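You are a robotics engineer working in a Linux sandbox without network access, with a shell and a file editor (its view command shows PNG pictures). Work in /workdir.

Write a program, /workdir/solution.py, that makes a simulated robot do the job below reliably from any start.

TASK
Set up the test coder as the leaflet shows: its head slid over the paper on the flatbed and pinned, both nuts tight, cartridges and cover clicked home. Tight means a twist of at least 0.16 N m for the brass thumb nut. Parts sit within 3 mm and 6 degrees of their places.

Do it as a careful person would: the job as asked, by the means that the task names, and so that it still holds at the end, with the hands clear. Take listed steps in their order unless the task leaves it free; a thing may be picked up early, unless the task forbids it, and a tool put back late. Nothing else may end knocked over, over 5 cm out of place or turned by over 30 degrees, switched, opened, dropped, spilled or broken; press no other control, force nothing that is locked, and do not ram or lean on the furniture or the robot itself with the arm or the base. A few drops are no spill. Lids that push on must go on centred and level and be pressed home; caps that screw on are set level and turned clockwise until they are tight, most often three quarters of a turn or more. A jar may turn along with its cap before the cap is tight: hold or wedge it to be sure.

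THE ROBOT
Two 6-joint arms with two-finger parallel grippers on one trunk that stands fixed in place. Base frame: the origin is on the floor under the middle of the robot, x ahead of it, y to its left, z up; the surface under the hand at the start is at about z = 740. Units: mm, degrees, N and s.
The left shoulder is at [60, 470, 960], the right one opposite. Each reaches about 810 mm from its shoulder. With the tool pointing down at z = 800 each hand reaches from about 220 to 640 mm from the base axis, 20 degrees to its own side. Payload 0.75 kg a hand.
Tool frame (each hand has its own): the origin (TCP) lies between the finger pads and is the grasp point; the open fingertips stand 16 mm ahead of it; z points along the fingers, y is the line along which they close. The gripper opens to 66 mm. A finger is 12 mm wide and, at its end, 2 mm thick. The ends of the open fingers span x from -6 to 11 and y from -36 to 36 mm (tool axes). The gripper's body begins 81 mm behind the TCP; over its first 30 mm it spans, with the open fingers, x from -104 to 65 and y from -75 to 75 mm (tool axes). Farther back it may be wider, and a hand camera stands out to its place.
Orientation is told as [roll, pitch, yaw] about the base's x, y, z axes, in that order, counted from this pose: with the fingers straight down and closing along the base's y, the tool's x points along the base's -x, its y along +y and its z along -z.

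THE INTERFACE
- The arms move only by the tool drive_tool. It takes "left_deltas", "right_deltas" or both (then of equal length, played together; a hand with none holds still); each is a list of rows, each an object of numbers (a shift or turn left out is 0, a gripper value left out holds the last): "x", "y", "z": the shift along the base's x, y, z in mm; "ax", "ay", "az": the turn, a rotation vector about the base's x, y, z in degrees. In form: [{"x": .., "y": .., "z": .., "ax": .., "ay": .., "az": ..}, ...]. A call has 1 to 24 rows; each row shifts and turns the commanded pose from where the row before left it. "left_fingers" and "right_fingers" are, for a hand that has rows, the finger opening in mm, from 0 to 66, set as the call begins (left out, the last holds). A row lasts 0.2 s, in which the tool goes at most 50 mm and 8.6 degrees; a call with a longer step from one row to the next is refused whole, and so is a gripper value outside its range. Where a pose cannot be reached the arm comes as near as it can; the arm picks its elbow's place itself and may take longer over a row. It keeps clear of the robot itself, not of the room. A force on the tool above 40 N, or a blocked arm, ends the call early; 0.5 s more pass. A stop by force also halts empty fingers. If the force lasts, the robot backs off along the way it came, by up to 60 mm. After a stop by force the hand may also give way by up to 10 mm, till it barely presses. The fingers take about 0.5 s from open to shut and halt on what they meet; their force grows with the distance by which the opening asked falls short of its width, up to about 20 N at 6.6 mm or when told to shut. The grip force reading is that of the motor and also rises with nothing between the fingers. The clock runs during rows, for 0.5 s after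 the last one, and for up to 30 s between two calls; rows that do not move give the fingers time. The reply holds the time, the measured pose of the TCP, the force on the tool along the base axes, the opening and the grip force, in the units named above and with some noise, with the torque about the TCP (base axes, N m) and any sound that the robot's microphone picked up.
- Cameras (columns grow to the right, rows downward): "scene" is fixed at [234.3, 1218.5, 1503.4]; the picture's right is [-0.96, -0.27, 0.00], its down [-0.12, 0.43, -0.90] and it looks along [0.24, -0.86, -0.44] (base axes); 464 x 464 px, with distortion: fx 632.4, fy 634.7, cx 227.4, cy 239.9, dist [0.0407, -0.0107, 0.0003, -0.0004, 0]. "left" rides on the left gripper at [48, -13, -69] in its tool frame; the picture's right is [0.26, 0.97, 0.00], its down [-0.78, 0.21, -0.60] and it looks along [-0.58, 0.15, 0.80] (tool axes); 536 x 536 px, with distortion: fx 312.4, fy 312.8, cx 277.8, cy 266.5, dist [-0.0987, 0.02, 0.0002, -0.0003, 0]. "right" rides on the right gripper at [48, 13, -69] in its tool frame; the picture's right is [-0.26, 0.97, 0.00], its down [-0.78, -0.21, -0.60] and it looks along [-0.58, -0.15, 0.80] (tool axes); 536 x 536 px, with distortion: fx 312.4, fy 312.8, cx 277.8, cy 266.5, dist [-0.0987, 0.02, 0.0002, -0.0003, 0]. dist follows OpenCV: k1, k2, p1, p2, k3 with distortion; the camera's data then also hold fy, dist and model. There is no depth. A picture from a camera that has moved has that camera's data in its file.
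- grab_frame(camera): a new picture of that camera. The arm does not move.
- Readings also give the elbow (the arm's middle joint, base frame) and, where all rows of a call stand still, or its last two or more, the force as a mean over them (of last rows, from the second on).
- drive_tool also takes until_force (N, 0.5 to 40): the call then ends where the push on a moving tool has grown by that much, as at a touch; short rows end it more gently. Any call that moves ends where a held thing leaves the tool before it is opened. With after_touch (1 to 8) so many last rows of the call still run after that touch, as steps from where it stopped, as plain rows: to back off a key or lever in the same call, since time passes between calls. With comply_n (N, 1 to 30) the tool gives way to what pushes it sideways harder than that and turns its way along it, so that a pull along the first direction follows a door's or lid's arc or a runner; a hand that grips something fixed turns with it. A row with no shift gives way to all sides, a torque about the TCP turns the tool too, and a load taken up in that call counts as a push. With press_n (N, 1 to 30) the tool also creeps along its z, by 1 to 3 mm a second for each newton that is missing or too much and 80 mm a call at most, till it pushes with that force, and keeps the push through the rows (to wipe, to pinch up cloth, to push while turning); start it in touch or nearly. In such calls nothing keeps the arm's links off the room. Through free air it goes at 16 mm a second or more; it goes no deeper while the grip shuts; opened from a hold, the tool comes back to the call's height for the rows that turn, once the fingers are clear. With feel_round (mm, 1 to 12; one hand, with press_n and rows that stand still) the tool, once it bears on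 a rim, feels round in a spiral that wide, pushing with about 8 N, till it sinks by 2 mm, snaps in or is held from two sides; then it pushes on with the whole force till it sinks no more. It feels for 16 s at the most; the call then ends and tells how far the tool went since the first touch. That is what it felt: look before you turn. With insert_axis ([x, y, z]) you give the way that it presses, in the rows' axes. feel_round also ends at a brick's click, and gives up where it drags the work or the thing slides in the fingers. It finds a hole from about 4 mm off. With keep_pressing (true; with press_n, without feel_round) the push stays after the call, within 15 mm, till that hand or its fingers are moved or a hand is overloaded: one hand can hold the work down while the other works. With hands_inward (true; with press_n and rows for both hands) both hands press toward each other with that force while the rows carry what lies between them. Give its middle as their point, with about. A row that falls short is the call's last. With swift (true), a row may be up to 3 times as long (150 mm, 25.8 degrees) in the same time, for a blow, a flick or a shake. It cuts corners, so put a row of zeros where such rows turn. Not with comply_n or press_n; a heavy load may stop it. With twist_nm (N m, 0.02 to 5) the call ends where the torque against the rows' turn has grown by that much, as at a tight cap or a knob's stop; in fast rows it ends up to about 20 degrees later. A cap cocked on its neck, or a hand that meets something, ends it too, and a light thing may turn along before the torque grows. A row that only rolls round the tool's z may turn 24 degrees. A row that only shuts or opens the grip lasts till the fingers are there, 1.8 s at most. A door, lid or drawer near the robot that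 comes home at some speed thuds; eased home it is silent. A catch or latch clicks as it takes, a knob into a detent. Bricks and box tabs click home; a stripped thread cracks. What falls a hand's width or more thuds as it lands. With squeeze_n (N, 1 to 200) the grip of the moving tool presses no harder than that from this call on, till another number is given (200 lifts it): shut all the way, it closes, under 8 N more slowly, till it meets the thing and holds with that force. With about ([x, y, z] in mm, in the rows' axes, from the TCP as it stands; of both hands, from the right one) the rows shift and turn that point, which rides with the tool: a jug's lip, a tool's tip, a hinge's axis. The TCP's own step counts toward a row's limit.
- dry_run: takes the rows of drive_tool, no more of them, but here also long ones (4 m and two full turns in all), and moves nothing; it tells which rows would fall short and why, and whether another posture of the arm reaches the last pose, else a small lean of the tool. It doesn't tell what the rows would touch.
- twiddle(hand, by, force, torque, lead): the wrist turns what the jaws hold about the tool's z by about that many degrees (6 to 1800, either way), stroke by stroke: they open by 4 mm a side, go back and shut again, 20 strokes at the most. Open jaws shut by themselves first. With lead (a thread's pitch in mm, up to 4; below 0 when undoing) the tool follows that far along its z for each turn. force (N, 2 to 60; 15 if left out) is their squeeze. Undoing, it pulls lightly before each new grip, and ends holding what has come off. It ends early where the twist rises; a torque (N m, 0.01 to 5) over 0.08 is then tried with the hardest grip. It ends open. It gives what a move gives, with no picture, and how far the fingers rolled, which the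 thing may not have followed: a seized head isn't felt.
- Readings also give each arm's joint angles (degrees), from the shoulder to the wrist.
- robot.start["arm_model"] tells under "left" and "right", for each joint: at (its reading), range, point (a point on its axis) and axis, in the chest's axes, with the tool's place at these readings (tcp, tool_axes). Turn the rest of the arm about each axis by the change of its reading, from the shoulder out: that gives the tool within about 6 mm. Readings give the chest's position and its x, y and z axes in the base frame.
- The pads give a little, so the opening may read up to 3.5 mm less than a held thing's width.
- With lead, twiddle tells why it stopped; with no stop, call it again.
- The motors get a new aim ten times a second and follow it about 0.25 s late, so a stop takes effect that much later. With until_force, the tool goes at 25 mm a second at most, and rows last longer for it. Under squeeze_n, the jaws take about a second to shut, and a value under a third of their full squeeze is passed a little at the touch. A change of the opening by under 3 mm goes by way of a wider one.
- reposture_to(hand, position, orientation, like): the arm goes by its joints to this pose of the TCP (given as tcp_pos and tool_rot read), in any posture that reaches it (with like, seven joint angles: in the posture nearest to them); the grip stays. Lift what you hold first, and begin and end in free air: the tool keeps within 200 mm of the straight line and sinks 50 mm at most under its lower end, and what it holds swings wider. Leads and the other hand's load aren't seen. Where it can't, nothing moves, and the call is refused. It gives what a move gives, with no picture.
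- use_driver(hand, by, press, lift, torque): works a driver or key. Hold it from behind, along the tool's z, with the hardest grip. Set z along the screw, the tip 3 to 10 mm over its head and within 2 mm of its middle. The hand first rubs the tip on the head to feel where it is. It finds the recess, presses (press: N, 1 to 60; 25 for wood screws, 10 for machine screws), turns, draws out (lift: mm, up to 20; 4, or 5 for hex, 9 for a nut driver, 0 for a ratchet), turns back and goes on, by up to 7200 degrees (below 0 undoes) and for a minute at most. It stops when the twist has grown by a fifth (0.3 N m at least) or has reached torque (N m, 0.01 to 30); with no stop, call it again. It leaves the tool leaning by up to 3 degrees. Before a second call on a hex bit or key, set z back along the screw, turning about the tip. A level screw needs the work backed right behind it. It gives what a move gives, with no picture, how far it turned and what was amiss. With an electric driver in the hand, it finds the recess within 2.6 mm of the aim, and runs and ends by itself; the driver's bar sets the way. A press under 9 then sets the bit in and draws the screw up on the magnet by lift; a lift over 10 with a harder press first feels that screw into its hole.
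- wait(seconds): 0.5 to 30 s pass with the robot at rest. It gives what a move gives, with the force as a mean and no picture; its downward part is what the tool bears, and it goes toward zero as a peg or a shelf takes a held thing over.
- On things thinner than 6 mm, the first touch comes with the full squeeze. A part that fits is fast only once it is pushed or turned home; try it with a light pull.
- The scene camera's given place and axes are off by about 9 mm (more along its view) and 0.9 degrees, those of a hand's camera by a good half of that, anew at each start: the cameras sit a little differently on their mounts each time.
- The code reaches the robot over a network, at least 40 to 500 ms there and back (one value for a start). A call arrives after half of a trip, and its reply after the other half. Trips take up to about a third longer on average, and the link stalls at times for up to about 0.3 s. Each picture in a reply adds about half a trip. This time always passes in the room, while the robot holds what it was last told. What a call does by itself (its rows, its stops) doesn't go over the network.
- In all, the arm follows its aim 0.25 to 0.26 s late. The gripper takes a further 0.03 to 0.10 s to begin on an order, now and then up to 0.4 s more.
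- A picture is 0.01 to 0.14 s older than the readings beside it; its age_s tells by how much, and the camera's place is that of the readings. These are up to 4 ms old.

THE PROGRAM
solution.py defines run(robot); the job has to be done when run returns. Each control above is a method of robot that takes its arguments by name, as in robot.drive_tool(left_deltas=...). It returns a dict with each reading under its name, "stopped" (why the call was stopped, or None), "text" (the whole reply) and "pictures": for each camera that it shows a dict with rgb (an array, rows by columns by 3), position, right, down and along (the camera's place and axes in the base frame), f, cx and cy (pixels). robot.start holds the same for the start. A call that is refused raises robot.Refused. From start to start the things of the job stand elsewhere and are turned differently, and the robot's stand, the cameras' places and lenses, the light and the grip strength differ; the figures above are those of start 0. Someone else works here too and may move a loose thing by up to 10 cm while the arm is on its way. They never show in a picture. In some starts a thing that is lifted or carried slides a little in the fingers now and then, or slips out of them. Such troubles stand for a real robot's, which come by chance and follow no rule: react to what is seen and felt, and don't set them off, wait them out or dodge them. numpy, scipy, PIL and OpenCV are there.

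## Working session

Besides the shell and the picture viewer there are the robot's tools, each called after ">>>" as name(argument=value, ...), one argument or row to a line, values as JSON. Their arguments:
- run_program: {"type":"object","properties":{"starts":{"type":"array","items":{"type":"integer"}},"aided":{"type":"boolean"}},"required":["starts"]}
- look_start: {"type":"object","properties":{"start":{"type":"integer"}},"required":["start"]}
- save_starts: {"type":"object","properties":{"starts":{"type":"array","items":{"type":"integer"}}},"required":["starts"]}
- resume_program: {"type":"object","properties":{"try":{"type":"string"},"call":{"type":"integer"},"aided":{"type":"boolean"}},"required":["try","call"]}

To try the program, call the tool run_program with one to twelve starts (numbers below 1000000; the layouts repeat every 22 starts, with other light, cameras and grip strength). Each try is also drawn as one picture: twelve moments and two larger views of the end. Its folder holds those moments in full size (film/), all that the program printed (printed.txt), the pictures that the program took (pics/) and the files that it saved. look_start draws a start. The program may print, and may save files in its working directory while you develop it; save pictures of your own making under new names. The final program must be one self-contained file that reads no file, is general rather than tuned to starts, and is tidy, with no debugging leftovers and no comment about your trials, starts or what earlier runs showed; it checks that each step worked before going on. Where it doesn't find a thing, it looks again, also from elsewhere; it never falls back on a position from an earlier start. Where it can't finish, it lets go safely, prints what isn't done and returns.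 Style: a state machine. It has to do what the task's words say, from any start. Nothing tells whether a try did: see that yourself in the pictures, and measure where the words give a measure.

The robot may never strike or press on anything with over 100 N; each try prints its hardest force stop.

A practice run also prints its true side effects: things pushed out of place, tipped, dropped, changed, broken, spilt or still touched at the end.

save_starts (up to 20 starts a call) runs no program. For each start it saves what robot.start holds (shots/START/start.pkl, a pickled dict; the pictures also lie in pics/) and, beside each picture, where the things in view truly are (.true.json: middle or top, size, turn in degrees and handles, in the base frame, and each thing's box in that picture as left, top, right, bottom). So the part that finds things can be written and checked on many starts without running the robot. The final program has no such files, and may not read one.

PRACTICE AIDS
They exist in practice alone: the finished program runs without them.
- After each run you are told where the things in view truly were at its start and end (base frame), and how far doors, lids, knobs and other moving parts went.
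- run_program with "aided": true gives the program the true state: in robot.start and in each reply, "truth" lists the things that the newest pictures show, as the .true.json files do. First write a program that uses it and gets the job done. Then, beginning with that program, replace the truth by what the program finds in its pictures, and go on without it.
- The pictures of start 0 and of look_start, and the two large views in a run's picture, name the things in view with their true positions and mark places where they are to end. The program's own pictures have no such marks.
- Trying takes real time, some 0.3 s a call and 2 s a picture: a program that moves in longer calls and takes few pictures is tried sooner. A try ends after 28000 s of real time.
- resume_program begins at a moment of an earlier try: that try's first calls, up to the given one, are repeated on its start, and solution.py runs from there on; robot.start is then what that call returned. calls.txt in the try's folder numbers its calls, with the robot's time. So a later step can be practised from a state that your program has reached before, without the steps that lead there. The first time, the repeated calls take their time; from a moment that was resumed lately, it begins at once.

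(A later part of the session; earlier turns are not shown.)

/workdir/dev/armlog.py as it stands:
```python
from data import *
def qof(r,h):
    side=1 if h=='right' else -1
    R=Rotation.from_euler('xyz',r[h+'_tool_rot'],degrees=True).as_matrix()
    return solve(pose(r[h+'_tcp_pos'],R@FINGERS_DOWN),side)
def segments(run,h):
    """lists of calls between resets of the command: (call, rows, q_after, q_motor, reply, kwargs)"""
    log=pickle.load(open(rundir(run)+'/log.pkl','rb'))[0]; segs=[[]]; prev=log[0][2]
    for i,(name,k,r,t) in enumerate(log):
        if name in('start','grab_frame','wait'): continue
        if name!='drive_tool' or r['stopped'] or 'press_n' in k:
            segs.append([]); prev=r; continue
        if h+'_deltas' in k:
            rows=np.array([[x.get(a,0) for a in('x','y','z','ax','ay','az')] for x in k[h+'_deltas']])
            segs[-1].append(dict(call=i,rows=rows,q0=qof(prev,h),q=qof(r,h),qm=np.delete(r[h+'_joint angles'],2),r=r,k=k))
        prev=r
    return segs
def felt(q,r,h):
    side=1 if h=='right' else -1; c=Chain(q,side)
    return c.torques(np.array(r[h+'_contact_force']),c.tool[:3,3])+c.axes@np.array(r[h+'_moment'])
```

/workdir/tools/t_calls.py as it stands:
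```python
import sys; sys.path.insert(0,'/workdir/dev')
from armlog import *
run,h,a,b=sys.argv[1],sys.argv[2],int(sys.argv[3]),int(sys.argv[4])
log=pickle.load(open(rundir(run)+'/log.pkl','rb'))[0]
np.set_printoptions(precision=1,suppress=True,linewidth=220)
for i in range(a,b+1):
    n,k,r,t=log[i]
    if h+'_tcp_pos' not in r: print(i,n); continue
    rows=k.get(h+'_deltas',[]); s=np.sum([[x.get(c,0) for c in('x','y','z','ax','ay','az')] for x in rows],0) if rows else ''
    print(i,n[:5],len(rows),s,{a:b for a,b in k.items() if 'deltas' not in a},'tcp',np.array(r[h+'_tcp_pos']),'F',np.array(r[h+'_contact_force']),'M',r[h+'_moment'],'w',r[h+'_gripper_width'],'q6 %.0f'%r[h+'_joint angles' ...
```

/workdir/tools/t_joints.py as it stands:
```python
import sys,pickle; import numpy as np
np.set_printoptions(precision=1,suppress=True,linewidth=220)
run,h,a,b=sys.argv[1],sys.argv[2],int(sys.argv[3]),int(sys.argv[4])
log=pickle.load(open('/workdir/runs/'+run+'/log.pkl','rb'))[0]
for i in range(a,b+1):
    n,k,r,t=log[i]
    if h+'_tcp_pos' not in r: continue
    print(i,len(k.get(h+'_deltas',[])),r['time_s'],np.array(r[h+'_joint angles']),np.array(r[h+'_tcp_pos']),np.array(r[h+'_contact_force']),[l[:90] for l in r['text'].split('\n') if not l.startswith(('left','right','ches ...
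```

```bash
cd /workdir && cat src/p10_*.py
```

```text
from p9_find import *  # local
# ---------------------------------------------------------------------------------------------
# A hand: an arm that looks with its camera and finds its way round things.
# ---------------------------------------------------------------------------------------------

PARKED = np.array([0, -15, 100, 0, 95, 0.0])
TRAVEL_ROOM, TRAVEL_HEIGHT = 20.0, 90.0
SLIDING, PIVOTING = (0.8, 0.3, 0.8, 0.15, 0.15, 0.15), (2.0, 0.3, 2.0, 0.3, 3.0, 0.3)
ASKEW = (2.5, 1.0, 2.5, 4, 4, 4)
SIDESTEPS, HEMMED_IN = unit(grid((-1, 0, 1), (-1, 0, 1), (0.35, 1.2))), 4.5


class Trouble(Exception):
    """A step did not work out; the state machine decides what to do about it."""


class Hand(Arm):
    def __init__(self, robot, name, scene):
        super().__init__(robot, name)
        self.scene = scene
        self.other = None
        self.part, self.grip, self.held_share = None, None, 0.0
        self.is_parked, self.is_hemmed_in = False, False
        self.table_tone = np.zeros(3)
        self.last_view = None

    @property
    def is_calibrated(self):
        return len(self.calibration.sightings) >= 4

    def view_of(self, picture):
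        view = View(picture)
        self.q = solve(view.told @ inverse(MOUNTS[self.name]), self.side)
        view.q, view.opening, view.table_tone = self.q, self.opening, self.table_tone
        self.mask_fingers(view)
        view.pose = self.tool @ self.calibration.mount
        self.last_view = view
        return view

    def mask_fingers(self, view):
        view.blind = grow(view.seen_from(self.calibration.mount).outline_mask(finger_solids(view.opening)), 4)

    def snap(self):
        return self.view_of(self.robot.grab_frame(camera=self.name)["pictures"][self.name])

    def find_own_mount(self, views):
        mount, share = find_mount(views, MOUNTS[self.name])
        if share > 0.4:
            self.calibration.place(mount=mount)
            for view in views:
                self.mask_fingers(view)

    def find_coder(self, view):
        """Finds the coder with no earlier knowledge of its place."""
        view.pose = view.told
        fits = [fit_coder(view, self.scene.coder(), guess, search=True) for guess in flatbed_guesses(view)]
        fit = max(fits, key=lambda each: each.share * min(each.expected, 200))
        if fit.share < 0.55 or fit.expected < 150:
            return False
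        view.pose = inverse(fit.pose) @ view.told
        level = spin(turn_of(inverse(fit.pose))[2])
        self.calibration.place(shifted(level, (view.eye - apply(level, view.told[:3, 3])) * (1, 1, 0) - TABLE_HEIGHT * EZ))
        self.calibration.learn(self.q, view.pose, 4 * fit.covariance)
        return True

    def screens(self, but=None):
        """The solids, other than the coder, that may hide something from this hand's camera."""
        return self.scene.solids(but) + ([] if self.part is None else self.part.shape.at(self.tool).solids)

    def orient(self, view, free=True, with_head=True):
        """Corrects the view's pose, and the hand's, by the coder's edges in it."""
        coder = self.scene.coder() if with_head else self.scene.frame
        others = self.screens() + ([] if with_head else self.scene.placed_head().solids)
        fit = fit_coder(view, coder, np.eye(4), others, search=not self.is_calibrated)
        if fit.share < 0.5 and fit.expected > 100 and self.is_calibrated:
            fit = fit_coder(view, coder, np.eye(4), others, search=True)
        view.share, view.expected = fit.share, fit.expected  # dev
        if fit.share < 0.5 or fit.share * fit.expected < 40:
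            say('   orient failed %.2f %.0f' % (fit.share, fit.expected))  # dev
            return False
        measured, doubt = inverse(fit.pose) @ view.pose, 4 * fit.covariance
        before = self.tool  # dev
        if free:
            self.calibration.learn(self.q, measured, doubt)
        tool = self.calibration.tool(self.q)
        predicted, noise = tool @ self.calibration.mount, Calibration.READING_NOISE * (1 if free else 25)
        view.pose = displaced(predicted, noise @ np.linalg.solve(noise + doubt, difference(measured, predicted)))
        self.trim = difference(view.pose @ inverse(self.calibration.mount), tool)
        say('   orient %.2f %.0f' % (fit.share, fit.expected), difference(self.tool, before))  # dev
        return True

    def fit_held(self, view):
        """Corrects where the held part lies, if it has moved. It can slide between the pads, or pivot."""
        part, pinch, views = self.part, pose(PINCH), [view.seen_from(self.calibration.mount)]
        slip = to_vector(inverse(pinch) @ part.pose @ self.grip.pose @ pinch) * (1, 0, 1, 0, 1, 0)

        def fitted(x, z, pivot, spread):
            guess = pinch @ from_vector(slip + (x, 0, z, 0, pivot, 0)) @ inverse(self.grip.pose @ pinch)
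            return fit_shape(views, part.kind.shape, guess, spread, (8, 5, 3, 2), pinch)

        best = fitted(0, 0, 0, SLIDING)
        view.held_fit = best.pose  # dev
        has_moved = self.held_share > 0 and (np.linalg.norm(apply(best.pose, part.kind.middle) - part.middle) > 1.2
                                             or best.share < self.held_share - 0.15)
        if has_moved or best.share < 0.45:
            slid = likeliest(fitted(x, z, 0, SLIDING) for x in (-4, 0, 4) for z in (-4, 0, 4, 8))
            best = slid if slid.evidence > best.evidence + 0.05 * best.expected + 1 else best
            pivoted = likeliest(fitted(0, z, pivot, PIVOTING) for pivot in (0, 7, -7, 15, -15, 28, -28) for z in (0, 5))
            if (pivoted.evidence > best.evidence + 0.1 * best.expected + 1
                    and np.linalg.norm(difference(pivoted.pose, best.pose)[3:]) > 3.5):
                best = pivoted
        elif self.held_share > 0:
            return
        view.held_fit = best.pose  # dev
        say('   held', 'MOVED' * bool(has_moved), '%.2f %.0f' % (best.share, best.expected), to_vector(inverse(pinch) @ view.held_fit @ self.grip.pose @ pinch), 'foot', view.held_fit[:3, 3] - part.pose[:3, 3])  # dev
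        if best.share > 0.45:
            part.pose, self.held_share = best.pose, best.share

    def fit_held_askew(self, view):
        """Finds how far a roughly taken part has turned toward lying flat on the pads."""
        part, pinch, views = self.part, pose(PINCH), [view.seen_from(self.calibration.mount)]
        taken = inverse(self.grip.pose)
        axis = max((sign * taken[:3, :3] @ T[:3, :3] @ axis for T in part.kind.twins for _, axis, _, _ in part.kind.grips
                    for sign in (1, -1)), key=lambda each: each[1])
        guesses = [pinch @ spin(pivot, EY) @ pose(R=turn(share * turn_of(turn_onto(axis, EY)))) @ inverse(pinch) @ taken
                   for share in (0.6, 0, 1) for pivot in (0, 9, -9)]
        best = likeliest(fit_shape(views, part.kind.shape, guess, ASKEW, (12, 8, 5, 3, 2), pinch) for guess in guesses + [part.pose])
        part.pose = best.pose if best.share > 0.5 else guesses[0]
        view.held_fit = part.pose  # dev
        say('   askew %.2f %.0f' % (best.share, best.expected), to_vector(inverse(pinch) @ best.pose @ self.grip.pose @ pinch), 'flat would be', turn_of(turn_onto(axis, EY)))  # dev

    def look(self, free=True, with_head=True):
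        view = self.snap()
        if self.part is not None and free:
            (self.fit_held_askew if self.grip.is_rough else self.fit_held)(view)
        if self.calibration.sightings:
            self.orient(view, free, with_head)
        else:
            self.find_coder(view)
        return view

    def misses(self, view, part):
        """Tells whether the view shows that a part is not where it should be; if it is there, corrects its pose."""
        solids = in_the_way([view], part.middle, part.kind.radius, self.scene.coder().solids + self.screens(part))
        fit = fit_part([view], part.kind, part.pose, solids, (10, 6, 4, 3, 2))
        fit = fit if part.is_lodged else right_way_round([view], part.kind, fit, solids)
        say('   sees', part.kind.name, '%.2f %.2f %.0f' % (fit.likeness, fit.share, fit.expected), difference(fit.pose, part.pose))  # dev
        view.target = (part.kind.name, fit.pose)  # dev
        is_cut_off = not view.shows(view.project(apply(part.pose, part.kind.insides[0]))).mean() > 0.5
        if fit.likeness > 0.5 or is_cut_off and fit.share > 0.62 and fit.expected > 25:
            part.pose = fit.pose
            return False
        return not is_cut_off or fit.expected > 25

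    def load(self):
        return None if self.part is None else apply(self.part.pose, self.part.kind.skin)

    def route(self, goal, opening):
        """The postures to swing through on a free way to the goal, or None."""
        obstacles, load = self.scene.obstacles(), self.load()
        ends = np.array([self.q, goal])
        end_rooms = np.minimum(obstacles.room(self, ends, opening, load), TRAVEL_ROOM)
        end_places = self.calibration.tool(ends)[:, :3, 3]
        height = TRAVEL_HEIGHT + (0 if self.part is None else self.part.kind.radius)

        def is_free(a, b, widening):
            q = np.linspace(a, b, int(np.abs((b - a) * (1, 1, 1, 0.5, 0.5, 0.3)).max() / 2) + 2)
            places = self.calibration.tool(q)[:, :3, 3]
            off = np.linalg.norm(places[:, None] - end_places, axis=2)
            if (places[:, 2] < np.minimum(end_places[:, 2] - 10 + 3 * widening * off, height).min(1)).any():
                return False
            return (obstacles.room(self, q, opening, load) > np.minimum(end_rooms - 3 + widening * off, TRAVEL_ROOM).min(1)).all()

        def stops(q, widening):
            lifted = [q - (0, lift, 0, 0, 0, 0) for lift in (5, 12, 24)]
            lifted += list(self.calibration.joints(np.array([raised(self.calibration.tool(q), up) for up in (30, 65, 110)])))
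            drawn_in = [q + (0, -lift, bend, 0, 0, 0) for lift, bend in ((14, 16), (30, 32))] + [np.r_[q[0], PARKED[1:]]]
            return [q] + [p for p in lifted + drawn_in if np.isfinite(p).all() and p[4] < JOINT_HIGH[4] and is_free(q, p, widening)]

        def length(way):
            steps = np.abs(np.diff(way, axis=0))
            return steps.max(1).sum() + 0.1 * steps.sum()

        for widening in (0.15, 0.05):
            for way in sorted(([self.q, a, b, goal] for a, b in itertools.product(stops(self.q, widening), stops(goal, widening))),
                              key=length):
                if is_free(way[1], way[2], widening):
                    return [b for a, b in zip(way, way[1:]) if np.abs(b - a).max() > 1e-6]
        return None

    def travel(self, goal, opening=None):
        """Goes to a posture round whatever is in the way, with the other hand parked."""
        if not np.isfinite(goal).all():
            raise Trouble("out of the " + self.name + " hand's reach")
        self.other.park()
        self.is_parked = False
        self.trim = np.zeros(6)
        way = self.route(goal, max(self.opening, opening or 0)) if self.scene.is_found else [goal]
        if way is None:
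            raise Trouble("no free way for the " + self.name + " hand")
        if way and not self.swing(way, 1.0 if self.part is None else 0.7, opening):
            raise Trouble("the " + self.name + " hand was stopped on its way")

    def park(self):
        if not self.is_parked:
            was, self.other.is_parked = self.other.is_parked, True
            try:
                self.travel(PARKED)
            finally:
                self.other.is_parked = was
            self.is_parked = True

    def rooms_after(self, shifts):
        """The spare room round the arm and its load after each of the shifts; little where it cannot go."""
        q = np.array([self.joints(shifted(self.tool, shift)) for shift in shifts.reshape(-1, 3)])
        reached = np.isfinite(q).all(1)
        room = np.full(len(q), -5.0)
        if reached.any():
            room[reached] = self.scene.obstacles().room(self, q[reached], self.opening, self.load())
        return room.reshape(shifts.shape[:-1])

    def body_gaps_after(self, shifts):
        """How near the gripper's body and its camera come to anything after each of the shifts."""
        points, _, needs = hand_points(self.name, FINE)
        return self.scene.obstacles().gaps(apply(self.tool, points[needs == BODY_ROOM]) + shifts[..., None, :]).min(-1)

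    def withdraw(self, distance=HOVER):
        """Goes up or back, whichever leaves more room."""
        ways = distance * unit([EZ - back * self.tool[:3, 2] for back in (0, 0.4, 1, 2.5, 20)])
        room = self.rooms_after(np.multiply.outer((0.25, 0.5, 0.75, 1), ways))
        self.leave(ways[np.argmax(np.minimum(room, 4).sum(0) - 0.2 * np.arange(len(ways)))])

    def leave(self, way):
        """Goes out along a way; a hand that may hook on something first works itself free."""
        for _ in range(2):
            if self.is_hemmed_in:
                self.work_free(way)
            self.glide(shifted(self.tool, way), 10.0, free=False, rest=0)
            self.is_hemmed_in = bool(self.reply["stopped"])
            if not self.is_hemmed_in:
                return

    def edges(self, way):
        """Goes a short way slowly and tells whether it was free."""
        start = self.tool
        self.glide(shifted(start, way), 2.5, free=False)
        say('  EDGE', way, self.miss(start, -90 * EZ), self.miss(start), self.force)  # dev
        return self.miss(start, -90 * EZ) @ way > 0.4 * way @ way

    def sidestep_merits(self, way):
        """How much room each short sidestep gives the gripper's body, and leaves on the way out from there."""
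        steps = np.multiply.outer((4, 10), SIDESTEPS)
        stops = np.vstack([steps, steps[1] + np.multiply.outer((0.3, 0.7), way)[:, None]])
        q = np.array([self.joints(shifted(self.tool, step)) for step in steps[1]])
        merits = np.minimum(self.body_gaps_after(stops), 10).sum(0) + 2 * np.minimum(self.rooms_after(stops), 1).sum(0)
        return np.where(within_range(q), merits - strain(q), -np.inf)

    def work_free(self, way):
        """Edges aside until the way out proves free. A sidestep that did not help is not taken again."""
        doubts = np.zeros(len(SIDESTEPS))
        for _ in range(5):
            sidestep = SIDESTEPS[np.argmax(self.sidestep_merits(way) - doubts)]
            is_free = self.edges(10 * sidestep)
            if self.edges(14 * unit(way)):
                self.is_hemmed_in = False
                return
            doubts += (4 if is_free else 15) * np.maximum(0, SIDESTEPS @ sidestep) ** 6
        raise Trouble("the " + self.name + " hand is caught")

    def outlooks(self, height):
        """Postures from which the camera looks down on this hand's part of the table."""
        placings = grid((280, 380, 480), np.arange(-100, 600, 130), np.arange(-90, 91, 45), (0, 22))
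        q = solve(np.array([pose((x, -self.side * y, TABLE_HEIGHT + height), turn(heading * EZ) @ turn(tilt * EY) @ FINGERS_DOWN)
                            for x, y, heading, tilt in placings]), self.side)
        q = q[within_range(q)]
        q = q[strain(q) < 1]
        return q[self.scene.obstacles().room(self, q, OPEN) > TRAVEL_ROOM] if self.scene.is_found else q

    def sights(self, postures, points):
        """How well each of the points would show from each posture, from 0 to 1."""
        solids = self.scene.coder().solids + self.scene.solids()
        merits = np.zeros((len(postures), len(points)))
        for merit, camera in zip(merits, self.calibration.tool(postures) @ self.calibration.mount):
            view = self.last_view.seen_from(camera)
            index = np.flatnonzero(view.shows(view.project(points), 25))
            index = index[~hidden(view.eye, points[index], solids)]
            merit[index] = np.minimum(1, 420 / np.linalg.norm(points[index] - view.eye, axis=1)) ** 3
        return merits

    def look_round(self, points, need, height=300):
        """Yields views from ever new postures, each showing most of what still needs to be seen."""
        postures = self.outlooks(height)
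        marks = self.scene.coder().edges[::25, Shape.PLACE] + 3 * EZ
        merits = self.sights(postures, np.vstack([points, marks]))
        merits, anchors = merits[:, :len(points)], 0.15 + np.minimum(merits[:, len(points):].mean(1) / 0.35, 1)
        fresh = np.ones(len(postures))
        while fresh.any():
            gains = fresh * np.minimum(merits, need).sum(1) / (1 + np.abs(postures - self.q).max(1) / 200)
            k = np.argmax(gains * (1 if self.is_calibrated else anchors ** 2))
            if gains[k] < 0.004 * len(points) and self.is_calibrated:
                return
            fresh[k] = 0
            self.travel(postures[k], OPEN)
            view = self.look()
            need[:] = np.maximum(0, need - self.sights(self.q[None], points)[0])
            yield view
```

```bash
cd /workdir && cat src/p8_*.py
```

```text
from p7_parts import *  # local
# ---------------------------------------------------------------------------------------------
# The scene, free space and the choice of grasps.
# ---------------------------------------------------------------------------------------------

HOVER, LET_GO = 45.0, 9.0
SPARE_OPENINGS = ((20, 0), (10, 1.0))
FINGER_ROOM, BODY_ROOM, ARM_ROOM, FAR = 1.5, 3.0, 42.0, 30.0
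COARSE, FINE = 22, 9  # the pitch of the points that stand for the hand's body
RAKE_TIP = np.array([0, -60.5, 11])  # in the roller's frame
RAKE_GAP, RAKE_STROKE, RAKE_HOVER = 7.0, 80.0, 68.0
TRUNK_EDGE = np.array([180.0, 848.0])  # x and z within which the robot keeps its hands from its trunk


@functools.lru_cache
def hand_points(name, pitch=COARSE):
    """Points over the shut hand in its tool frame, how each moves as it opens, and the room that each needs."""
    sections = np.array(FINGER_SECTIONS)[::-1]
    rows = []
    for z in (16, 11, 5, -2, -10, -19, -28, -38, -48, -58, -68):
        x0, x1, y0, y1 = (np.interp(z, sections[:, 0], sections[:, k]) for k in range(1, 5))
        ring = [(x, y) for x in np.linspace(x0, x1, 3 if z > -15 else 4) for y in (y0, y1)]
        rows += [(x, side * y, z, 0, side / 2, 0, FINGER_ROOM) for x, y in ring for side in (1, -1)]
    for frame, box in BODY_BOXES + ((MOUNTS[name], CAMERA_BOX),):
        spans = np.reshape(box, (3, 2))
        points = grid(*(np.linspace(a, b, int((b - a) / pitch) + 2) for a, b in spans))
        rows += [(*point, 0, 0, 0, BODY_ROOM) for point in apply(frame, points[(points[:, :, None] == spans).any((1, 2))])]
    rows = np.array(rows)
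    return rows[:, :3], rows[:, 3:6], rows[:, 6]


class Obstacles:
    """Convex solids on the table."""

    def __init__(self, shapes):
        self.shapes = shapes
        self.solids = [planes for shape in shapes for planes in shape.solids]
        self.boxes = [(c.min(0), c.max(0)) for shape in shapes for c in shape.corners]

    def gaps(self, X, cap=FAR):
        """How far each point lies from the solids and the table, up to the cap."""
        flat = X.reshape(-1, 3)
        gaps = np.minimum(flat[:, 2], cap)
        x, y, z = flat.T.copy()
        low, high = flat.min(0) - cap, flat.max(0) + cap
        for planes, (a, b) in zip(self.solids, self.boxes):
            if (a < high).all() and (b > low).all():
                near = np.flatnonzero((z < b[2] + cap) & (x > a[0] - cap) & (x < b[0] + cap)
                                      & (y > a[1] - cap) & (y < b[1] + cap))
                gaps[near] = np.minimum(gaps[near], (flat[near] @ planes[:, :3].T + planes[:, 3]).max(1))
        return gaps.reshape(X.shape[:-1])

    def room(self, arm, q, opening, load=None, pitch=COARSE):
        """The least spare room round the arm at each of the joint vectors q."""
        points, spreads, needs = hand_points(arm.name, pitch)
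        points = points + np.multiply.outer(opening, spreads)
        if load is not None:
            points, needs = np.vstack([points, load]), np.r_[needs, np.zeros(len(load))]
        chain = arm.calibration.chain(q)
        tools = arm.calibration.base @ chain.tool
        hand = self.gaps(points @ np.swapaxes(tools[:, :3, :3], 1, 2) + tools[:, None, :3, 3]) - needs
        forearm = apply(arm.calibration.base, np.linspace(chain.elbow, chain.wrist, 7, axis=1))
        read = Chain(q, arm.side).tool[:, ::2]
        from_trunk = (points @ np.swapaxes(read[:, :, :3], 1, 2) + read[:, None, :, 3] - TRUNK_EDGE).max(2)
        return np.min([hand.min(1), from_trunk.min(1), self.gaps(forearm, ARM_ROOM + FAR).min(1) - ARM_ROOM], 0)


class Scene:
    """What is known of the table, in the coder's frame."""

    def __init__(self):
        self.frame, self.head = coder_frame(), coder_head()
        self.head_y = HEAD_PARKED
        self.is_found = False
        self.leaflet = None
        self.table = None
        self.parts = []

    def with_head_at(self, head_y):
        scene = copy.copy(self)
        scene.head_y = head_y
        return scene

    def placed_head(self):
        return self.head.at(pose((0, self.head_y, 0)))

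    def coder(self):
        return self.frame + self.placed_head()

    def place_of(self, seat):
        return shifted(seat.pose, self.head_y * seat.is_on_head * EY)

    def standing(self, but=None):
        """The shapes of all things on the table other than the coder."""
        shapes = [part.shape for part in self.parts if part.holder is None and part is not but]
        return shapes + ([] if self.leaflet is None else [LEAFLET.at(self.leaflet)])

    def solids(self, but=None):
        return [planes for shape in self.standing(but) for planes in shape.solids]

    def obstacles(self, but=None):
        return Obstacles([self.coder()] + self.standing(but))

    def lasting_obstacles(self, but=None):
        """The obstacles, with the head all along the way that it has yet to slide."""
        heads = [self.with_head_at(y).placed_head() for y in np.arange(0, self.head_y - 5, 50)]
        return Obstacles([self.coder()] + heads + self.standing(but))

    def loose(self, kind):
        return [part for part in self.parts if part.kind is kind and part.seat is None]

    def part_in(self, seat):
        return next((part for part in self.parts if part.seat is seat), None)


def within_range(q):
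    """Whether the joints can take these angles; near full stretch the shoulder needs more range to spare."""
    with np.errstate(invalid="ignore"):
        spare = 0.3 * np.maximum(0, 35 - q[..., 2])
        return ((q > JOINT_LOW) & (q < JOINT_HIGH)).all(-1) & (q[..., 1] < JOINT_HIGH[1] - spare)


def strain(q):
    """A cost for postures near full stretch, a straight wrist or a joint's end."""
    beyond = np.c_[q[:, 1] - 64, 48 - q[:, 2], 30 - q[:, 4], q[:, 4] - 114, np.abs(q[:, 5]) - 155]
    return np.square(np.maximum(0, beyond) / (4, 14, 10, 8, 12)).sum(1)


def raised(T, height):
    T = T.copy()
    T[..., 2, 3] += height
    return T


def reach_costs(arm, tools):
    """What it costs the arm to stand at each tool pose; infinite where it cannot."""
    q = arm.calibration.joints(tools)
    lean = np.arccos(np.clip(-tools[:, 2, 2], -1, 1)) / RAD
    return np.where(within_range(q) & (lean < 80), (lean / 30) ** 2 + strain(q), np.inf)


def way_costs(arm, obstacles, tools, opening, ways, load=None, pitch=COARSE):
    """What it costs to come to each tool pose from the end of its way; infinite where it is barred."""
    stops = np.array([tools] * 3)
    stops[..., :3, 3] += np.multiply.outer((0, 0.45, 1), np.broadcast_to(ways, (len(tools), 3)))
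    costs = np.maximum(reach_costs(arm, stops[0]), reach_costs(arm, stops[2]))
    q = arm.calibration.joints(stops)
    index = np.flatnonzero(np.isfinite(costs) & (np.ptp(q[:, :, 3:], axis=0).max(1) < 60))
    room = np.full(len(index), FAR)
    for postures in q:
        if len(index):
            room = np.minimum(room, obstacles.room(arm, postures[index], opening, load, pitch))
            index, room = index[room > 0], room[room > 0]
    result = np.full(len(tools), np.inf)
    result[index] = costs[index] + 2 * np.exp(-room / 2) + 0.3 * np.exp(-room / 10)
    return result


class Move:
    """A tool pose at which a hand takes or leaves a part, and the way from there to free air."""

    def __init__(self, cost, hand=None, tool=None, way=None, opening=None, grasp=None, place=None):
        self.cost, self.hand, self.tool, self.way = cost, hand, tool, way
        self.opening, self.grasp, self.place = opening, grasp, place


NO_MOVE = Move(np.inf)


def cheapest(moves):
    return min(moves, key=lambda move: move.cost, default=NO_MOVE)


def pick_moves(hand, obstacles, kind, T, grasps):
    """For each grasp, the best way to take a part that lies at T."""
    best = [NO_MOVE] * len(grasps)
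    places = T @ kind.twins
    tools = places @ np.array([grasp.pose for grasp in grasps])[:, None]
    widths = np.array([grasp.width for grasp in grasps])
    usable = (np.abs(tools[..., 2, 1]) < kind.level_grip) & (tools[..., 2, 2] < -0.2)
    for width, (spare, price), upward in itertools.product(set(widths), SPARE_OPENINGS, (False, True)):
        opening, least = min(width + spare, OPEN), price + 0.2 * upward + max(0, width + 12 - OPEN) / 3
        wanting = np.array([move.cost > least + grasp.cost + 1.0 for move, grasp in zip(best, grasps)])
        rows, columns = np.nonzero(usable & (wanting & (widths == width))[:, None])
        if len(rows):
            chosen = tools[rows, columns]
            ways = HOVER * (np.tile(EZ, (len(rows), 1)) if upward else -chosen[:, :3, 2])
            costs = least + way_costs(hand, obstacles, chosen, opening, ways)
            for k in np.flatnonzero(np.isfinite(costs)):
                grasp = grasps[rows[k]]
                if costs[k] + grasp.cost < best[rows[k]].cost:
                    best[rows[k]] = Move(costs[k] + grasp.cost, hand, chosen[k], ways[k], opening, grasp,
                                         places[columns[k]])
    return best


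def rough_move(hand, obstacles, part, seed):
    """The best way to take a part askew, or off the middle of the fingers, so that it comes to them as they shut.

    A trial is a row of: slew and tilt of the closing axis, lean, offset along that axis, how much
    less deep the fingers go, their spare opening, and the slopes of the way out along x and y.
    """
    low, high = np.array([(-36, -28, -75, -21, 0, 6, -1.2, -1.2), (36, 28, 75, 21, 4, 44, 1.2, 1.2)])
    grips = np.array([(*apply(T, point), np.arctan2(*(T[1::-1, :3] @ axis)) / RAD + flip, width, cost)
                      for T in part.pose @ part.kind.twins for point, axis, width, cost in part.kind.grips
                      for flip in (90, -90) if abs(T[2, :3] @ axis) < 0.14])
    if not len(grips):
        return NO_MOVE
    with_part = Obstacles(obstacles.shapes + [part.shape])

    def poses(grip, trial):
        heading = about(2, grip[:, 3] + trial[:, 0])
        tools = np.tile(np.eye(4), (len(trial), 1, 1))
        tools[:, :3, :3] = heading @ about(0, trial[:, 1]) @ about(1, trial[:, 2]) @ FINGERS_DOWN
        pinch = grip[:, :3] + trial[:, 3:4] * heading[:, :, 1]
        tools[:, :3, 3] = pinch - (tools[:, :3, :3] @ (PINCH + np.outer(trial[:, 4], EZ))[:, :, None])[:, :, 0]
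        ways = HOVER * unit(np.c_[trial[:, 6:], np.ones(len(trial))])
        return tools, ways, np.minimum(grip[:, 4] + trial[:, 5], OPEN), pinch

    def costs(grip, trial, shares, pitch):
        tools, ways, openings, _ = poses(grip, trial)
        stops = np.array([tools] * len(shares))
        stops[..., :3, 3] += np.multiply.outer(shares, ways)
        total = np.max([reach_costs(hand, each) for each in stops], 0) / 2
        total[openings < grip[:, 4] + 2 * np.abs(trial[:, 3]) + 4] = np.inf
        index = np.flatnonzero(np.isfinite(total))
        for some in np.array_split(index, len(index) // 500 + 1) if len(index) else ():
            postures, widths = hand.calibration.joints(stops[:, some]), grip[some, 4]
            room = np.min([with_part.room(hand, q, openings[some], None, pitch) for q in postures]
                          + [obstacles.room(hand, postures[0], each) for each in (widths, (widths + openings[some]) / 2)], 0)
            total[some] += 4 * np.exp(-np.maximum(room, -1) / 2) + 6 * np.maximum(0, -1 - room)
        rise = trial[:, 3] * np.sin(trial[:, 1] * RAD)
        return total + grip[:, 5] + np.square(np.c_[trial[:, :2], trial[:, 3:5], rise, trial[:, 6:]] / (20, 14, 12, 3.5, 2.5, 1.5, 1.5)).sum(1)

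    chance = np.random.default_rng(seed)
    grip, trial = grips[chance.integers(len(grips), size=60000)], chance.uniform(low, high, (60000, 8))
    trial[:, 6:] = 0
    cost = costs(grip, trial, (0,), COARSE)
    if not np.isfinite(cost).any():
        return NO_MOVE
    best = np.argsort(cost)[:32]
    grip, trial, shares = grip[best], trial[best], (0, 0.15, 0.35, 0.65, 1)
    for reach, kept in zip(np.geomspace(0.14, 0.01, 24), np.geomspace(32, 3, 24).astype(int)):
        near = trial[:, None] + reach * (high - low) * chance.normal(size=(len(trial), 30, 8)) * (np.arange(30) > 0)[:, None]
        near = np.clip(near, low, high)
        cost = costs(np.repeat(grip, 30, 0), near.reshape(-1, 8), shares, FINE).reshape(-1, 30)
        best = np.argsort(cost.min(1))[:kept]
        grip, trial, cost = grip[best], near[best, cost[best].argmin(1)], cost[best].min(1)
    tool, way, opening, pinch = (each[0] for each in poses(grip, trial))
    centred = shifted(part.pose, pinch - grip[0, :3])
    move = Move(cost[0], hand, tool, way, opening, Grasp(inverse(centred) @ tool, grip[0, 4], is_rough=True), part.pose)
    move.trial, move.grip, move.room = trial[0], apply(inverse(part.pose), grip[0, :3]), with_part.room(hand, hand.calibration.joints(tool[None]), opening)[0]  # dev
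    return move


def place_moves(hand, obstacles, places, grasps, lead):
    """For each grasp, the best way to set a part down at one of the places, from straight above."""
    best = [NO_MOVE] * len(grasps)
    tools = places @ np.array([grasp.pose for grasp in grasps])[:, None]
    widths = np.array([grasp.width for grasp in grasps])
    way = (lead + 15) * EZ
    for width in set(widths):
        rows, columns = np.nonzero((tools[..., 2, 2] < -0.2) & (widths == width)[:, None])
        costs = way_costs(hand, obstacles, tools[rows, columns], width + LET_GO, way) if len(rows) else []
        for k in np.flatnonzero(np.isfinite(costs)):
            if costs[k] < best[rows[k]].cost:
                best[rows[k]] = Move(costs[k], hand, tools[rows[k], columns[k]], way, width + LET_GO, grasps[rows[k]],
                                     places[columns[k]])
    return best


def seat_moves(hand, obstacles, place, seat, grasps):
    """For each grasp, the best way to seat a part. A nut must be held along its axis, by an arm that is at ease."""
    moves = place_moves(hand, obstacles, place @ seat.kind.twins, grasps, seat.lead)
    if seat.kind is NUT:
        moves = [NO_MOVE if grasp.pose[2, 2] > -0.997 else move for grasp, move in zip(grasps, moves)]
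        for move in moves:
            move.cost += 4 * strain(hand.calibration.joints(move.tool[None]))[0] if move.cost < np.inf else 0
    return moves


def rake_moves(hand, scene, part, grasps):
    """For each grasp, the best way to draw a part along the rail toward the hand's side with the upright roller."""
    way = -hand.side * EY
    obstacles, angles = scene.obstacles(part), grid((0, 2.5, 5), np.arange(-15, 16, 5), np.arange(0, 360, 5))
    swept = apply(part.pose, part.kind.skin) + np.multiply.outer(np.linspace(0, RAKE_STROKE, 6), way)[:, None]
    is_free = obstacles.gaps(swept + 8 * EZ).min() > 3
    turns = about(0, hand.side * angles[:, 0]) @ about(1, angles[:, 1]) @ about(2, angles[:, 2]) @ ALONG_Y[:3, :3]
    back = ((part.middle - apply(part.pose, part.kind.points)) @ way).max() + RAKE_TIP[2] + RAKE_GAP
    places = np.tile(np.eye(4), (len(turns), 1, 1))
    places[:, :3, :3], places[:, :3, 3] = turns, part.middle * (1, 1, 0) - back * way + 6 * EZ - turns @ RAKE_TIP
    moves = [NO_MOVE] * len(grasps)
    for k, grasp in enumerate(grasps):
        if is_free and np.linalg.norm(apply(grasp.pose, PINCH) - RAKE_TIP) > 95 and -0.9 < grasp.pose[1, 2] < -0.5:
            tools, load = places @ grasp.pose, apply(inverse(grasp.pose), ROLLER.skin)
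            costs = np.max([way_costs(hand, obstacles, tools, grasp.width, each, load, FINE)
                            for each in (RAKE_STROKE * way, RAKE_HOVER * EZ)], 0) + np.square(angles[:, 0] / 6)
            best = costs.argmin()
            moves[k] = Move(costs[best], hand, tools[best], way, grasp.width, grasp, places[best])
    return moves


def head_move(hand, scene, target, grasp):
    """The move that grips the head with this grasp, at what it costs along the way to the target."""
    opening, costs = grasp.width + 12, []
    for head_y in (target, (scene.head_y + target) / 2, scene.head_y):
        tool = shifted(grasp.pose, head_y * EY)
        if reach_costs(hand, tool[None])[0] == np.inf:
            return NO_MOVE
        costs.append(way_costs(hand, scene.with_head_at(head_y).obstacles(), tool[None], opening, HOVER * EZ)[0])
    return Move(np.mean(costs) + grasp.cost, hand, tool, HOVER * EZ, opening, grasp)


def free_spots(scene, obstacles, radius):
    """Places on the table or the flatbed with that much room round them."""
    spots = grid(*(np.arange(low + radius + 25, high - radius - 25, 26) for low, high in scene.table), [0])
    spots[:, 2] = ground(spots)
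    ring = np.vstack([np.c_[circle(0, 0, r, 10), np.zeros(10)] for r in (radius / 2, radius)])
    X = spots[:, None] + ring
    spots = spots[((ground(X) == spots[:, 2:]) & ~on_rack(X)).all(1)]
    columns = spots[:, None] + np.vstack([ring + z * EZ for z in (12, 35, 60)])
    return spots[obstacles.gaps(columns, 12).min(1) > 10]


def lies_clear(obstacles, kind, stances, spots):
    """For each stance and spot, whether the part would lie on one level there, clear of everything."""
    X = np.array([np.maximum(apply(stance, kind.skin), (-np.inf, -np.inf, 12)) for stance in stances])[:, None] + spots[:, None]
    return ((ground(X) == spots[:, 2:]) & ~on_rack(X) & (obstacles.gaps(X, 12) > 9)).all(2)


class Relay:
    """Places to set a part down so that it can be taken anew for one of the `onward` ways to seat it.

    Where no such way can follow, a place counts by how near to upright the part rests there.
    A part in a rough grasp is set down in the `stance` in which it was taken.
    """

    DEAD_END = 20.0

    def __init__(self, scene, obstacles, kind, onward, stance=None):
        self.kind, self.obstacles = kind, obstacles
        self.onward = sorted(onward, key=lambda way: way.cost + way.grasp.cost)[:60]
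        spots = free_spots(scene, obstacles, 32 if kind is ROLLER else kind.radius)
        from_robot = np.linalg.norm(apply(inverse(onward[0].hand.calibration.base), spots)[:, :2], axis=1)
        self.spots = spots[np.argsort(from_robot)[:160]]
        self.stances = [spin(heading) @ each for each in (kind.stances if stance is None else [stance])
                        for heading in range(0, 360 // (len(kind.twins) if stance is None and abs(each[2, 2]) > 0.9 else 1), 20)]
        askew = np.array([1 - stance[2, 2] for stance in self.stances]) * (kind is not PIN)
        self.dead_ends = self.DEAD_END + 10 * askew
        self.extra = 2 * askew[:, None] + (np.abs(self.spots[:, 1]) < 50 + kind.radius)
        if kind is ROLLER:
            self.extra[~lies_clear(obstacles, kind, self.stances, self.spots)] = np.inf
        self.then = np.repeat(self.dead_ends[:, None], len(self.spots), 1)
        for way in self.onward:
            self.then = np.minimum(self.then, self.reach(way.hand, way.grasp) + way.cost + way.grasp.cost)

    def turns(self, stance, grasp):
        """The twins of a stance in which the part can be held with this grasp."""
        if grasp.is_rough:
            return stance[None]
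        places = stance @ self.kind.twins
        tools = places @ grasp.pose
        return places[(np.abs(tools[:, 2, 1]) < self.kind.level_grip) & (tools[:, 2, 2] < -0.25)]

    def reach(self, hand, grasp, wanted=True):
        """For each stance and spot, what it costs the hand to hold the part there."""
        costs = np.full((len(self.stances), len(self.spots)), np.inf)
        points, spreads, needs = hand_points(hand.name)
        points = points + (grasp.width + LET_GO) * spreads
        for row, stance, columns in zip(costs, self.stances, np.broadcast_to(wanted, costs.shape)):
            tools = self.turns(stance, grasp) @ grasp.pose
            if len(tools) and columns.any():
                heights = tools[:, 2, :3] @ points.T + tools[:, 2, 3:] - needs
                is_clear = (heights[:, points[:, 2] > -15].min(1) > 0) & (heights.min(1) + self.spots[:, 2:] > 0)
                columns = columns & is_clear.any(1)
                tools = np.repeat(tools[None], columns.sum(), 0)
                tools[..., :3, 3] += self.spots[columns, None]
                each = reach_costs(hand, tools.reshape(-1, 4, 4)).reshape(tools.shape[:2])
                row[columns] = np.where(is_clear[columns], each, np.inf).min(1)
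        return costs

    def estimate(self, hand, grasp, margin):
        """The least cost of a rest and what follows it, among the places that are within the margin of the best."""
        total = self.then + self.extra
        return (self.reach(hand, grasp, total < self.then.min() + margin) + total).min()

    def best_move(self, hand, grasp):
        costs = self.reach(hand, grasp) + self.then + self.extra
        best, tried = NO_MOVE, 0
        for row, column in zip(*np.unravel_index(np.argsort(costs, axis=None)[:300], costs.shape)):
            if costs[row, column] >= best.cost - 0.7 or tried > (12 if best.cost < self.DEAD_END else 50):
                break
            places = pose(self.spots[column]) @ self.turns(self.stances[row], grasp)
            (move,) = place_moves(hand, self.obstacles, places, [grasp], 15)
            if move.cost < np.inf:
                tried += 1
                then = [self.dead_ends[row]]
                for taker in (hand, hand.other):
                    ways = [way for way in self.onward if way.hand is taker]
                    if ways:
                        picks = pick_moves(taker, self.obstacles, self.kind, move.place, [way.grasp for way in ways])
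                        then += [pick.cost + way.cost for pick, way in zip(picks, ways)]
                move.cost += min(then) + self.extra[row, column]
                best = cheapest([best, move])
        return best
```

```bash
cd /workdir && sed -n 120,309p src/p5_arm.py
```

```text
    def chain(self, q):
        return Chain(q + self.offsets, self.side, self.links)

    def tool(self, q):
        return self.base @ self.chain(q).tool

    def joints(self, T):
        return solve(inverse(self.base) @ T, self.side, self.links) - self.offsets

    def learn(self, q, camera, covariance):
        self.sightings.append((q, camera, np.linalg.cholesky(np.linalg.inv(covariance + self.READING_NOISE)).T))
        self.refit()

    def refit(self):
        q, cameras, whiten = (np.array(column) for column in zip(*self.sightings[-80:]))

        def misfit(values):
            self.adopt(values)
            return np.einsum("nij,nj->ni", whiten, differences(self.tool(q) @ self.mount, cameras))

        for _ in range(2):
            now = misfit(self.values)
            J = np.stack([(misfit(self.values + 0.01 * e) - now) / 0.01 for e in np.eye(21)], -1).reshape(-1, 21)
            w = np.repeat(1 / (1 + (now ** 2).sum(1) / 50) ** 0.5 if len(q) > 3 else np.ones(len(q)), 6)
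            normal = J.T @ (J * w[:, None]) + np.diag(self.SPREAD ** -2)
            self.values = self.values - np.linalg.solve(normal, J.T @ (w * now.ravel()) + self.values / self.SPREAD ** 2)
        self.adopt(self.values)


class Arm:
    """Drives one arm. Poses given to it are true tool poses in the coder's frame.

    A joint only moves once its aim leads it by its play. So every move first takes up the play in
    the direction of travel, and the estimate of the aim is corrected by how the joints follow it.
    """

    def __init__(self, robot, name):
        self.robot, self.name, self.side = robot, name, 1 if name == "right" else -1
        self.calibration = Calibration(self.side, MOUNTS[name])
        self.trim = np.zeros(6)
        self.has_clicked = False
        self.take(robot.start)
        self.forget_aim()

    def take(self, reply):
        R = Rotation.from_euler("xyz", reply[self.name + "_tool_rot"], degrees=True).as_matrix()
        by_motors = np.delete(np.array(reply[self.name + "_joint angles"], float), 2)
        by_pose = solve(pose(reply[self.name + "_tcp_pos"], R @ FINGERS_DOWN), self.side)
        self.q = by_pose if np.abs(by_pose - by_motors).max() < 0.5 else by_motors
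        self.force = np.array(reply[self.name + "_contact_force"], float)
        self.twist = float(np.dot(reply[self.name + "_moment"], R[:, 2]))
        self.opening = float(reply[self.name + "_gripper_width"])
        self.has_clicked = self.has_clicked or any(sound in str(reply.get("heard")) for sound in ("snap", "click"))
        self.reply = reply

    def forget_aim(self):
        self.aim = Chain(self.q - Chain(self.q, self.side).sag(), self.side).tool
        self.doubt = (2 * PLAY + 0.3) ** 2
        self.ways = np.zeros(6)

    @property
    def tool(self):
        return displaced(self.calibration.tool(self.q), self.trim)

    def joints(self, T):
        return self.calibration.joints(displaced(T, -self.trim))

    def slack(self):
        """How far each joint's aim leads it."""
        return np.nan_to_num(solve(self.aim, self.side) - self.q + Chain(self.q, self.side).sag())

    @property
    def is_blocked(self):
        return self.force[2] > BLOCKED

    def send(self, aims, fingers=None, row_turn=ROW_TURN, **options):
        """Plays the aims as rows. Tells whether all of them were played."""
        rows = []
        for aim in aims:
            step = difference(aim, self.aim)
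            parts = int(max(np.linalg.norm(step[:3]) / ROW_SHIFT, np.linalg.norm(step[3:]) / row_turn)) + 1
            rows += [dict(zip(("x", "y", "z", "ax", "ay", "az"), np.round(step / parts, 4).tolist()))] * parts
            self.aim = aim
        if fingers is not None:
            options[self.name + "_fingers"] = float(np.clip(fingers, 0, OPEN))
        for first in range(0, len(rows), ROWS_A_CALL):
            self.take(self.robot.drive_tool(**{self.name + "_deltas": rows[first:first + ROWS_A_CALL]}, **options))
            if self.reply["stopped"] or "out of reach" in self.reply["text"]:
                self.forget_aim()
                return False
        return True

    def aims_along(self, path, pushes=None):
        """Aims that take the joints along the path, and the way each joint last goes."""
        path = np.vstack([self.q, path])
        ways, slacks = np.zeros(6), []
        last = path[0].copy()
        for k in range(1, len(path)):
            ahead = path[min(k + 1, len(path) - 1)] - last
            moving = np.abs(ahead) > 0.025
            ways[moving], last[moving] = np.sign(ahead[moving]), path[k, moving]
            slacks.append(ways * PLAY)
        chain = Chain(path, self.side)
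        aims = path - chain.sag() + np.array(slacks[:1] + slacks)
        if pushes is not None:
            forces = np.vstack([np.zeros(3), pushes]) @ self.calibration.base[:3, :3]
            aims += GIVE * chain.torques(forces[:, None], chain.tool[:, :3, 3])
        aims[:, 1], aims[:, 2] = np.minimum(aims[:, 1], SHOULDER_END), np.maximum(aims[:, 2], ELBOW_BEND + 3)
        return list(Chain(aims, self.side).tool), ways

    def follow(self, path, free=True, rest=0, pushes=None, fingers=None):
        """Goes along a path of joint vectors; in free air the arm learns where its aim is."""
        before = self.q
        aims, ways = self.aims_along(path, pushes)
        if not self.send(aims + aims[-1:] * rest, fingers):
            return False
        self.doubt += np.minimum(0.4, 0.05 + 0.01 * np.abs(self.q - before).sum()) ** 2 + (0.2 * PLAY * (ways - self.ways)) ** 2
        self.ways = np.where(ways == 0, self.ways, ways)
        if free and not self.is_blocked:
            self.correct_aim(ways, before)
        return True

    def correct_aim(self, ways, before):
        """A joint that has moved trails its aim by its play, and none trails it by more."""
        slack, moved = self.slack(), self.q - before
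        ways = np.where(ways == 0, np.sign(moved) * (np.abs(moved) > SCATTER), ways)
        trailing = np.where(ways == 0, np.clip(slack, -PLAY, PLAY), ways * PLAY)
        gain = self.doubt / (self.doubt + SCATTER ** 2)
        self.doubt *= 1 - gain * np.abs(ways)
        self.aim = Chain(self.q - Chain(self.q, self.side).sag() + slack + gain * (trailing - slack), self.side).tool

    def swing(self, stops, speed=1.0, fingers=None):
        """Goes through the given joint vectors, all joints in step between one and the next."""
        corners = np.vstack([self.q, stops])
        path = np.vstack([np.linspace(a, b, 12, endpoint=False) for a, b in zip(corners, corners[1:])] + [corners[-1]])
        tools = Chain(path, self.side).tool
        steps = differences(tools[1:], tools[:-1])
        rows = np.maximum(np.linalg.norm(steps[:, :3], axis=1) / ROW_SHIFT, np.linalg.norm(steps[:, 3:], axis=1) / ROW_TURN)
        rows = np.r_[0, np.cumsum(rows + 1e-6)]
        marks = rows[-1] * eased(int(rows[-1] / (0.95 * speed) + 2.5))
        return self.follow(np.stack([np.interp(marks, rows, joint) for joint in path.T], 1), rest=1, fingers=fingers)

    def line_to(self, goal, step):
        """Joint vectors on the straight way to a pose, about `step` mm apart."""
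        start, way = self.tool, difference(goal, self.tool)
        rows = int(max(np.linalg.norm(way[:3]) / step, np.linalg.norm(way[3:]) / 5) + 1.5)
        path = np.array([self.joints(T) for T in between(start, goal, eased(rows))])
        return path[np.isfinite(path).all(1)]

    def glide(self, goal, step=12.0, free=True, rest=1, fingers=None):
        """Goes straight to a pose."""
        path = self.line_to(goal, step)
        return len(path) > 0 and self.follow(path, free, rest, fingers=fingers)

    def rub(self, point, shifts, forces):
        """Shifts a point that rides with the tool while it bears down with these forces.

        The wrist alone moves it sideways, since a turn of the shoulder or the elbow would upset the force.
        """
        chain, base = self.calibration.chain(self.q), self.calibration.base[:3, :3]
        slopes = np.c_[np.cross(chain.axes, apply(chain.tool, point) - chain.pivots) @ base.T * RAD, chain.axes[:, 2]]
        slopes *= np.array([0, 1, 0, 1, 1, 1])[:, None]
        path = self.q + shifts @ np.linalg.solve(slopes @ slopes.T + 0.05 * np.eye(6), slopes[:, :3]).T
        path[:, 1] = np.maximum.accumulate(np.maximum(path[:, 1], self.q[1] + 0.03))
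        return self.follow(path, False, 1, np.outer(np.broadcast_to(forces, len(path)), -EZ))

    def ease(self):
        """Takes the load off the hand: the aim goes to the middle of each joint's play."""
        self.ways = np.zeros(6)
        self.send([Chain(self.q - Chain(self.q, self.side).sag(), self.side).tool])

    def roll(self, angle, step=ROW_ROLL, fingers=None, **options):
        """Turns the hand about its own axis, once the fingers have gone to their opening."""
        aims = [self.aim @ spin(share * angle) for share in np.linspace(0, 1, int(abs(angle) / step) + 2)[1:]]
        return self.send([self.aim] * (0 if fingers is None else 4) + aims, fingers, ROW_ROLL + 1, **options)

    def miss(self, goal, point=TIP):
        """How far a point that rides with the tool lies from where it would at the goal."""
        return apply(self.tool, point) - apply(goal, point)

    def settle(self, goal, tolerance=0.5, point=TIP, tries=4):
        """Corrects until the point lies within the tolerance of where it would at the goal."""
        for _ in range(tries):
            if np.linalg.norm(self.miss(goal, point) * (1, 1, 0.5)) < tolerance or not self.glide(goal, 4.0):
                break
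        return np.linalg.norm(self.miss(goal, point) * (1, 1, 0.5)) < 2 * tolerance

    def set_fingers(self, opening, **options):
        self.send([self.aim] * 2, opening, **options)
```

```bash
cd /workdir && grep -n -B12 -A3 "DRAGGED" runs/030_start205/say.txt | cut -c1-200 | head -50; cat tools/build.py
```

```text
196-[292] FETCH lock pin left cost 22.4 12.4 rough width 8.0 lean 38 [198.8  84.2  10. ] [  6.4 -19.8 -33.5   0.7   2.6   6.6   0.5   0.3]
197-[294]    orient failed 0.00 0
198-[294]    sees lock pin 0.78 0.85 60 [-1.4 -1.1 -0.  -0.  -0.  -2.4]
199-[294] FETCH lock pin left cost 23.6 13.6 rough width 8.0 lean 40 [198.   84.    9.9] [  7.7 -22.9 -34.1   0.5   2.7   6.    0.5   0.3]
200-[296]    orient failed 0.00 0
201-[296]    sees lock pin 0.70 0.76 91 [ 0.5 -0.5 -0.1  0.   0.  -0.3]
202-[300]   pick miss3 [0.6 0.5 1. ] tight [-4.6  3.9  2.6]
203-[301]   body gap 5.2
204-[301]   shut 6.5 of 8.0
205-[301] STATE lift cpu 201
206-[302]   EDGE [6.9 6.9 2.4] [8.5 5.5 4.1] [8.3 5.4 4.1] [-5.7  2.   2. ]
207-[303]   EDGE [ 6.3  3.2 12.1] [ 5.7  2.  11.6] [ 6.1  2.4 11.4] [-1.5  0.6 -3.7]
208:[305]   DRAGGED [17.4 88.7 11. ] [-3.2  1.9  1.7]
209-[307] STATE choose cpu 202
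210-[307] STATE fetch cpu 202
211-[307] FETCH lock pin left cost 19.8 3.8 rough width 20.0 lean 17 [215.4 172.7   9.9] [ -6.9  -2.5 -16.3  11.    1.5  34.3   0.   -0. ]
import sys,glob,re
# usage: build.py [dev files...]  (no args: the final program)
fs=sorted(glob.glob('/workdir/src/p*.py'),key=lambda f:int(re.search(r'/p(\d+)_',f).group(1)))
drop=('# local',) if sys.argv[1:] else ('# local','# dev')
parts=[''.join(l for l in open(f) if not l.rstrip().endswith(drop)).strip('\n') for f in fs+sys.argv[1:]]
open('/workdir/solution.py','w').write('\n\n\n'.join(parts)+'\n')
compile(open('/workdir/solution.py').read(),'solution.py','exec')
print('built',sum(p.count('\n')+3 for p in parts),'lines')
```

```bash
cd /workdir/tools && timeout 100 python3 t_calls.py 030_start205 left 300 308 | cut -c1-220; timeout 100 python3 t_joints.py 030_start205 left 300 308 | cut -c1-220
```

```text
300 drive 4 [-0.8 -0.5 -5.9  0.3  0.3  0. ] {} tcp [610.8  32.4 762.9] F [-4.6  3.9  2.6] M [0.12, 0.04, -0.07] w 14.8 q6 -1  
301 drive 2 [0. 0. 0. 0. 0. 0.] {'left_fingers': 0.0} tcp [611.3  32.2 764.4] F [-10.6   6.3   2.2] M [-0.11, -0.1, 0.09] w 6.5 q6 -0  
302 drive 7 [9.4 9.1 5.2 0.  0.1 0.3] {} tcp [619.6  37.6 768.5] F [-5.7  2.   2. ] M [0.0, -0.05, 0.02] w 6.5 q6 -0  
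303 drive 9 [11.   0.5 32.4 -0.6 -1.3 -0. ] {} tcp [625.6  40.1 779.9] F [-1.5  0.6 -3.7] M [-0.11, -0.14, 0.07] w 6.5 q6 1  
304 drive 23 [-2.  80.7 -9.5  0.5  0.3  0.4] {} tcp [624.8 121.1 774.5] F [11.5 -5.1 -5. ] M [0.06, 0.1, -0.12] w 6.5 q6 -19  
305 drive 7 [ -0.8  -1.2 -21.1   0.3   0.6  -0.1] {} tcp [627.2 120.2 773.9] F [-3.2  1.9  1.7] M [0.08, 0.15, -0.11] w 6.5 q6 -21  
306 drive 2 [0. 0. 0. 0. 0. 0.] {'left_fingers': 17.0} tcp [628.  119.7 774.3] F [ 5.7 -2.6 -0.1] M [0.06, 0.15, -0.16] w 17.2 q6 -21  
307 drive 7 [ 1.3  1.4 64.8 -0.5 -1.6  0.1] {} tcp [626.8 121.2 817. ] F [ 7.9 -3.5 -4.6] M [-0.05, -0.14, 0.14] w 17.2 q6 -17  
308 drive 9 [-18.1  15.2 -23.3  27.5   3.6 -18.2] {'left_fingers': 54.269857657261554} tcp [613.  137.5 813.9] F [-12.8   6.8   1. ] M [-0.1, -0.11, 0.01] w 54.1 q6 -13  
300 4 751.2 [34.4 67.9  0.  42.  26.  34.9 -1.1] [610.8  32.4 762.9] [-4.6  3.9  2.6] []
301 2 752.6 [34.5 68.   0.  41.3 25.1 35.4 -0.1] [611.3  32.2 764.4] [-10.6   6.3   2.2] []
302 7 754.9 [33.5 69.   0.  38.5 24.9 37.6 -0.5] [619.6  37.6 768.5] [-5.7  2.   2. ] []
303 9 757.5 [33.1 69.1  0.  36.  23.7 40.   1. ] [625.6  40.1 779.9] [-1.5  0.6 -3.7] []
304 23 762.9 [ 26.   58.    0.   59.8  38.1  32.5 -19.4] [624.8 121.1 774.5] [11.5 -5.1 -5. ] []
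305 7 765.0 [ 26.   58.3   0.   59.8  39.   31.5 -20.7] [627.2 120.2 773.9] [-3.2  1.9  1.7] []
306 2 766.8 [ 26.   58.3   0.   59.8  39.4  31.3 -21.2] [628.  119.7 774.3] [ 5.7 -2.6 -0.1] []
307 7 769.0 [ 26.   53.3   0.   61.   35.6  34.2 -16.9] [626.8 121.2 817. ] [ 7.9 -3.5 -4.6] []
308 9 796.8 [ 29.1  62.7   0.   34.9   6.8  66.9 -12.9] [613.  137.5 813.9] [-12.8   6.8   1. ] []
```

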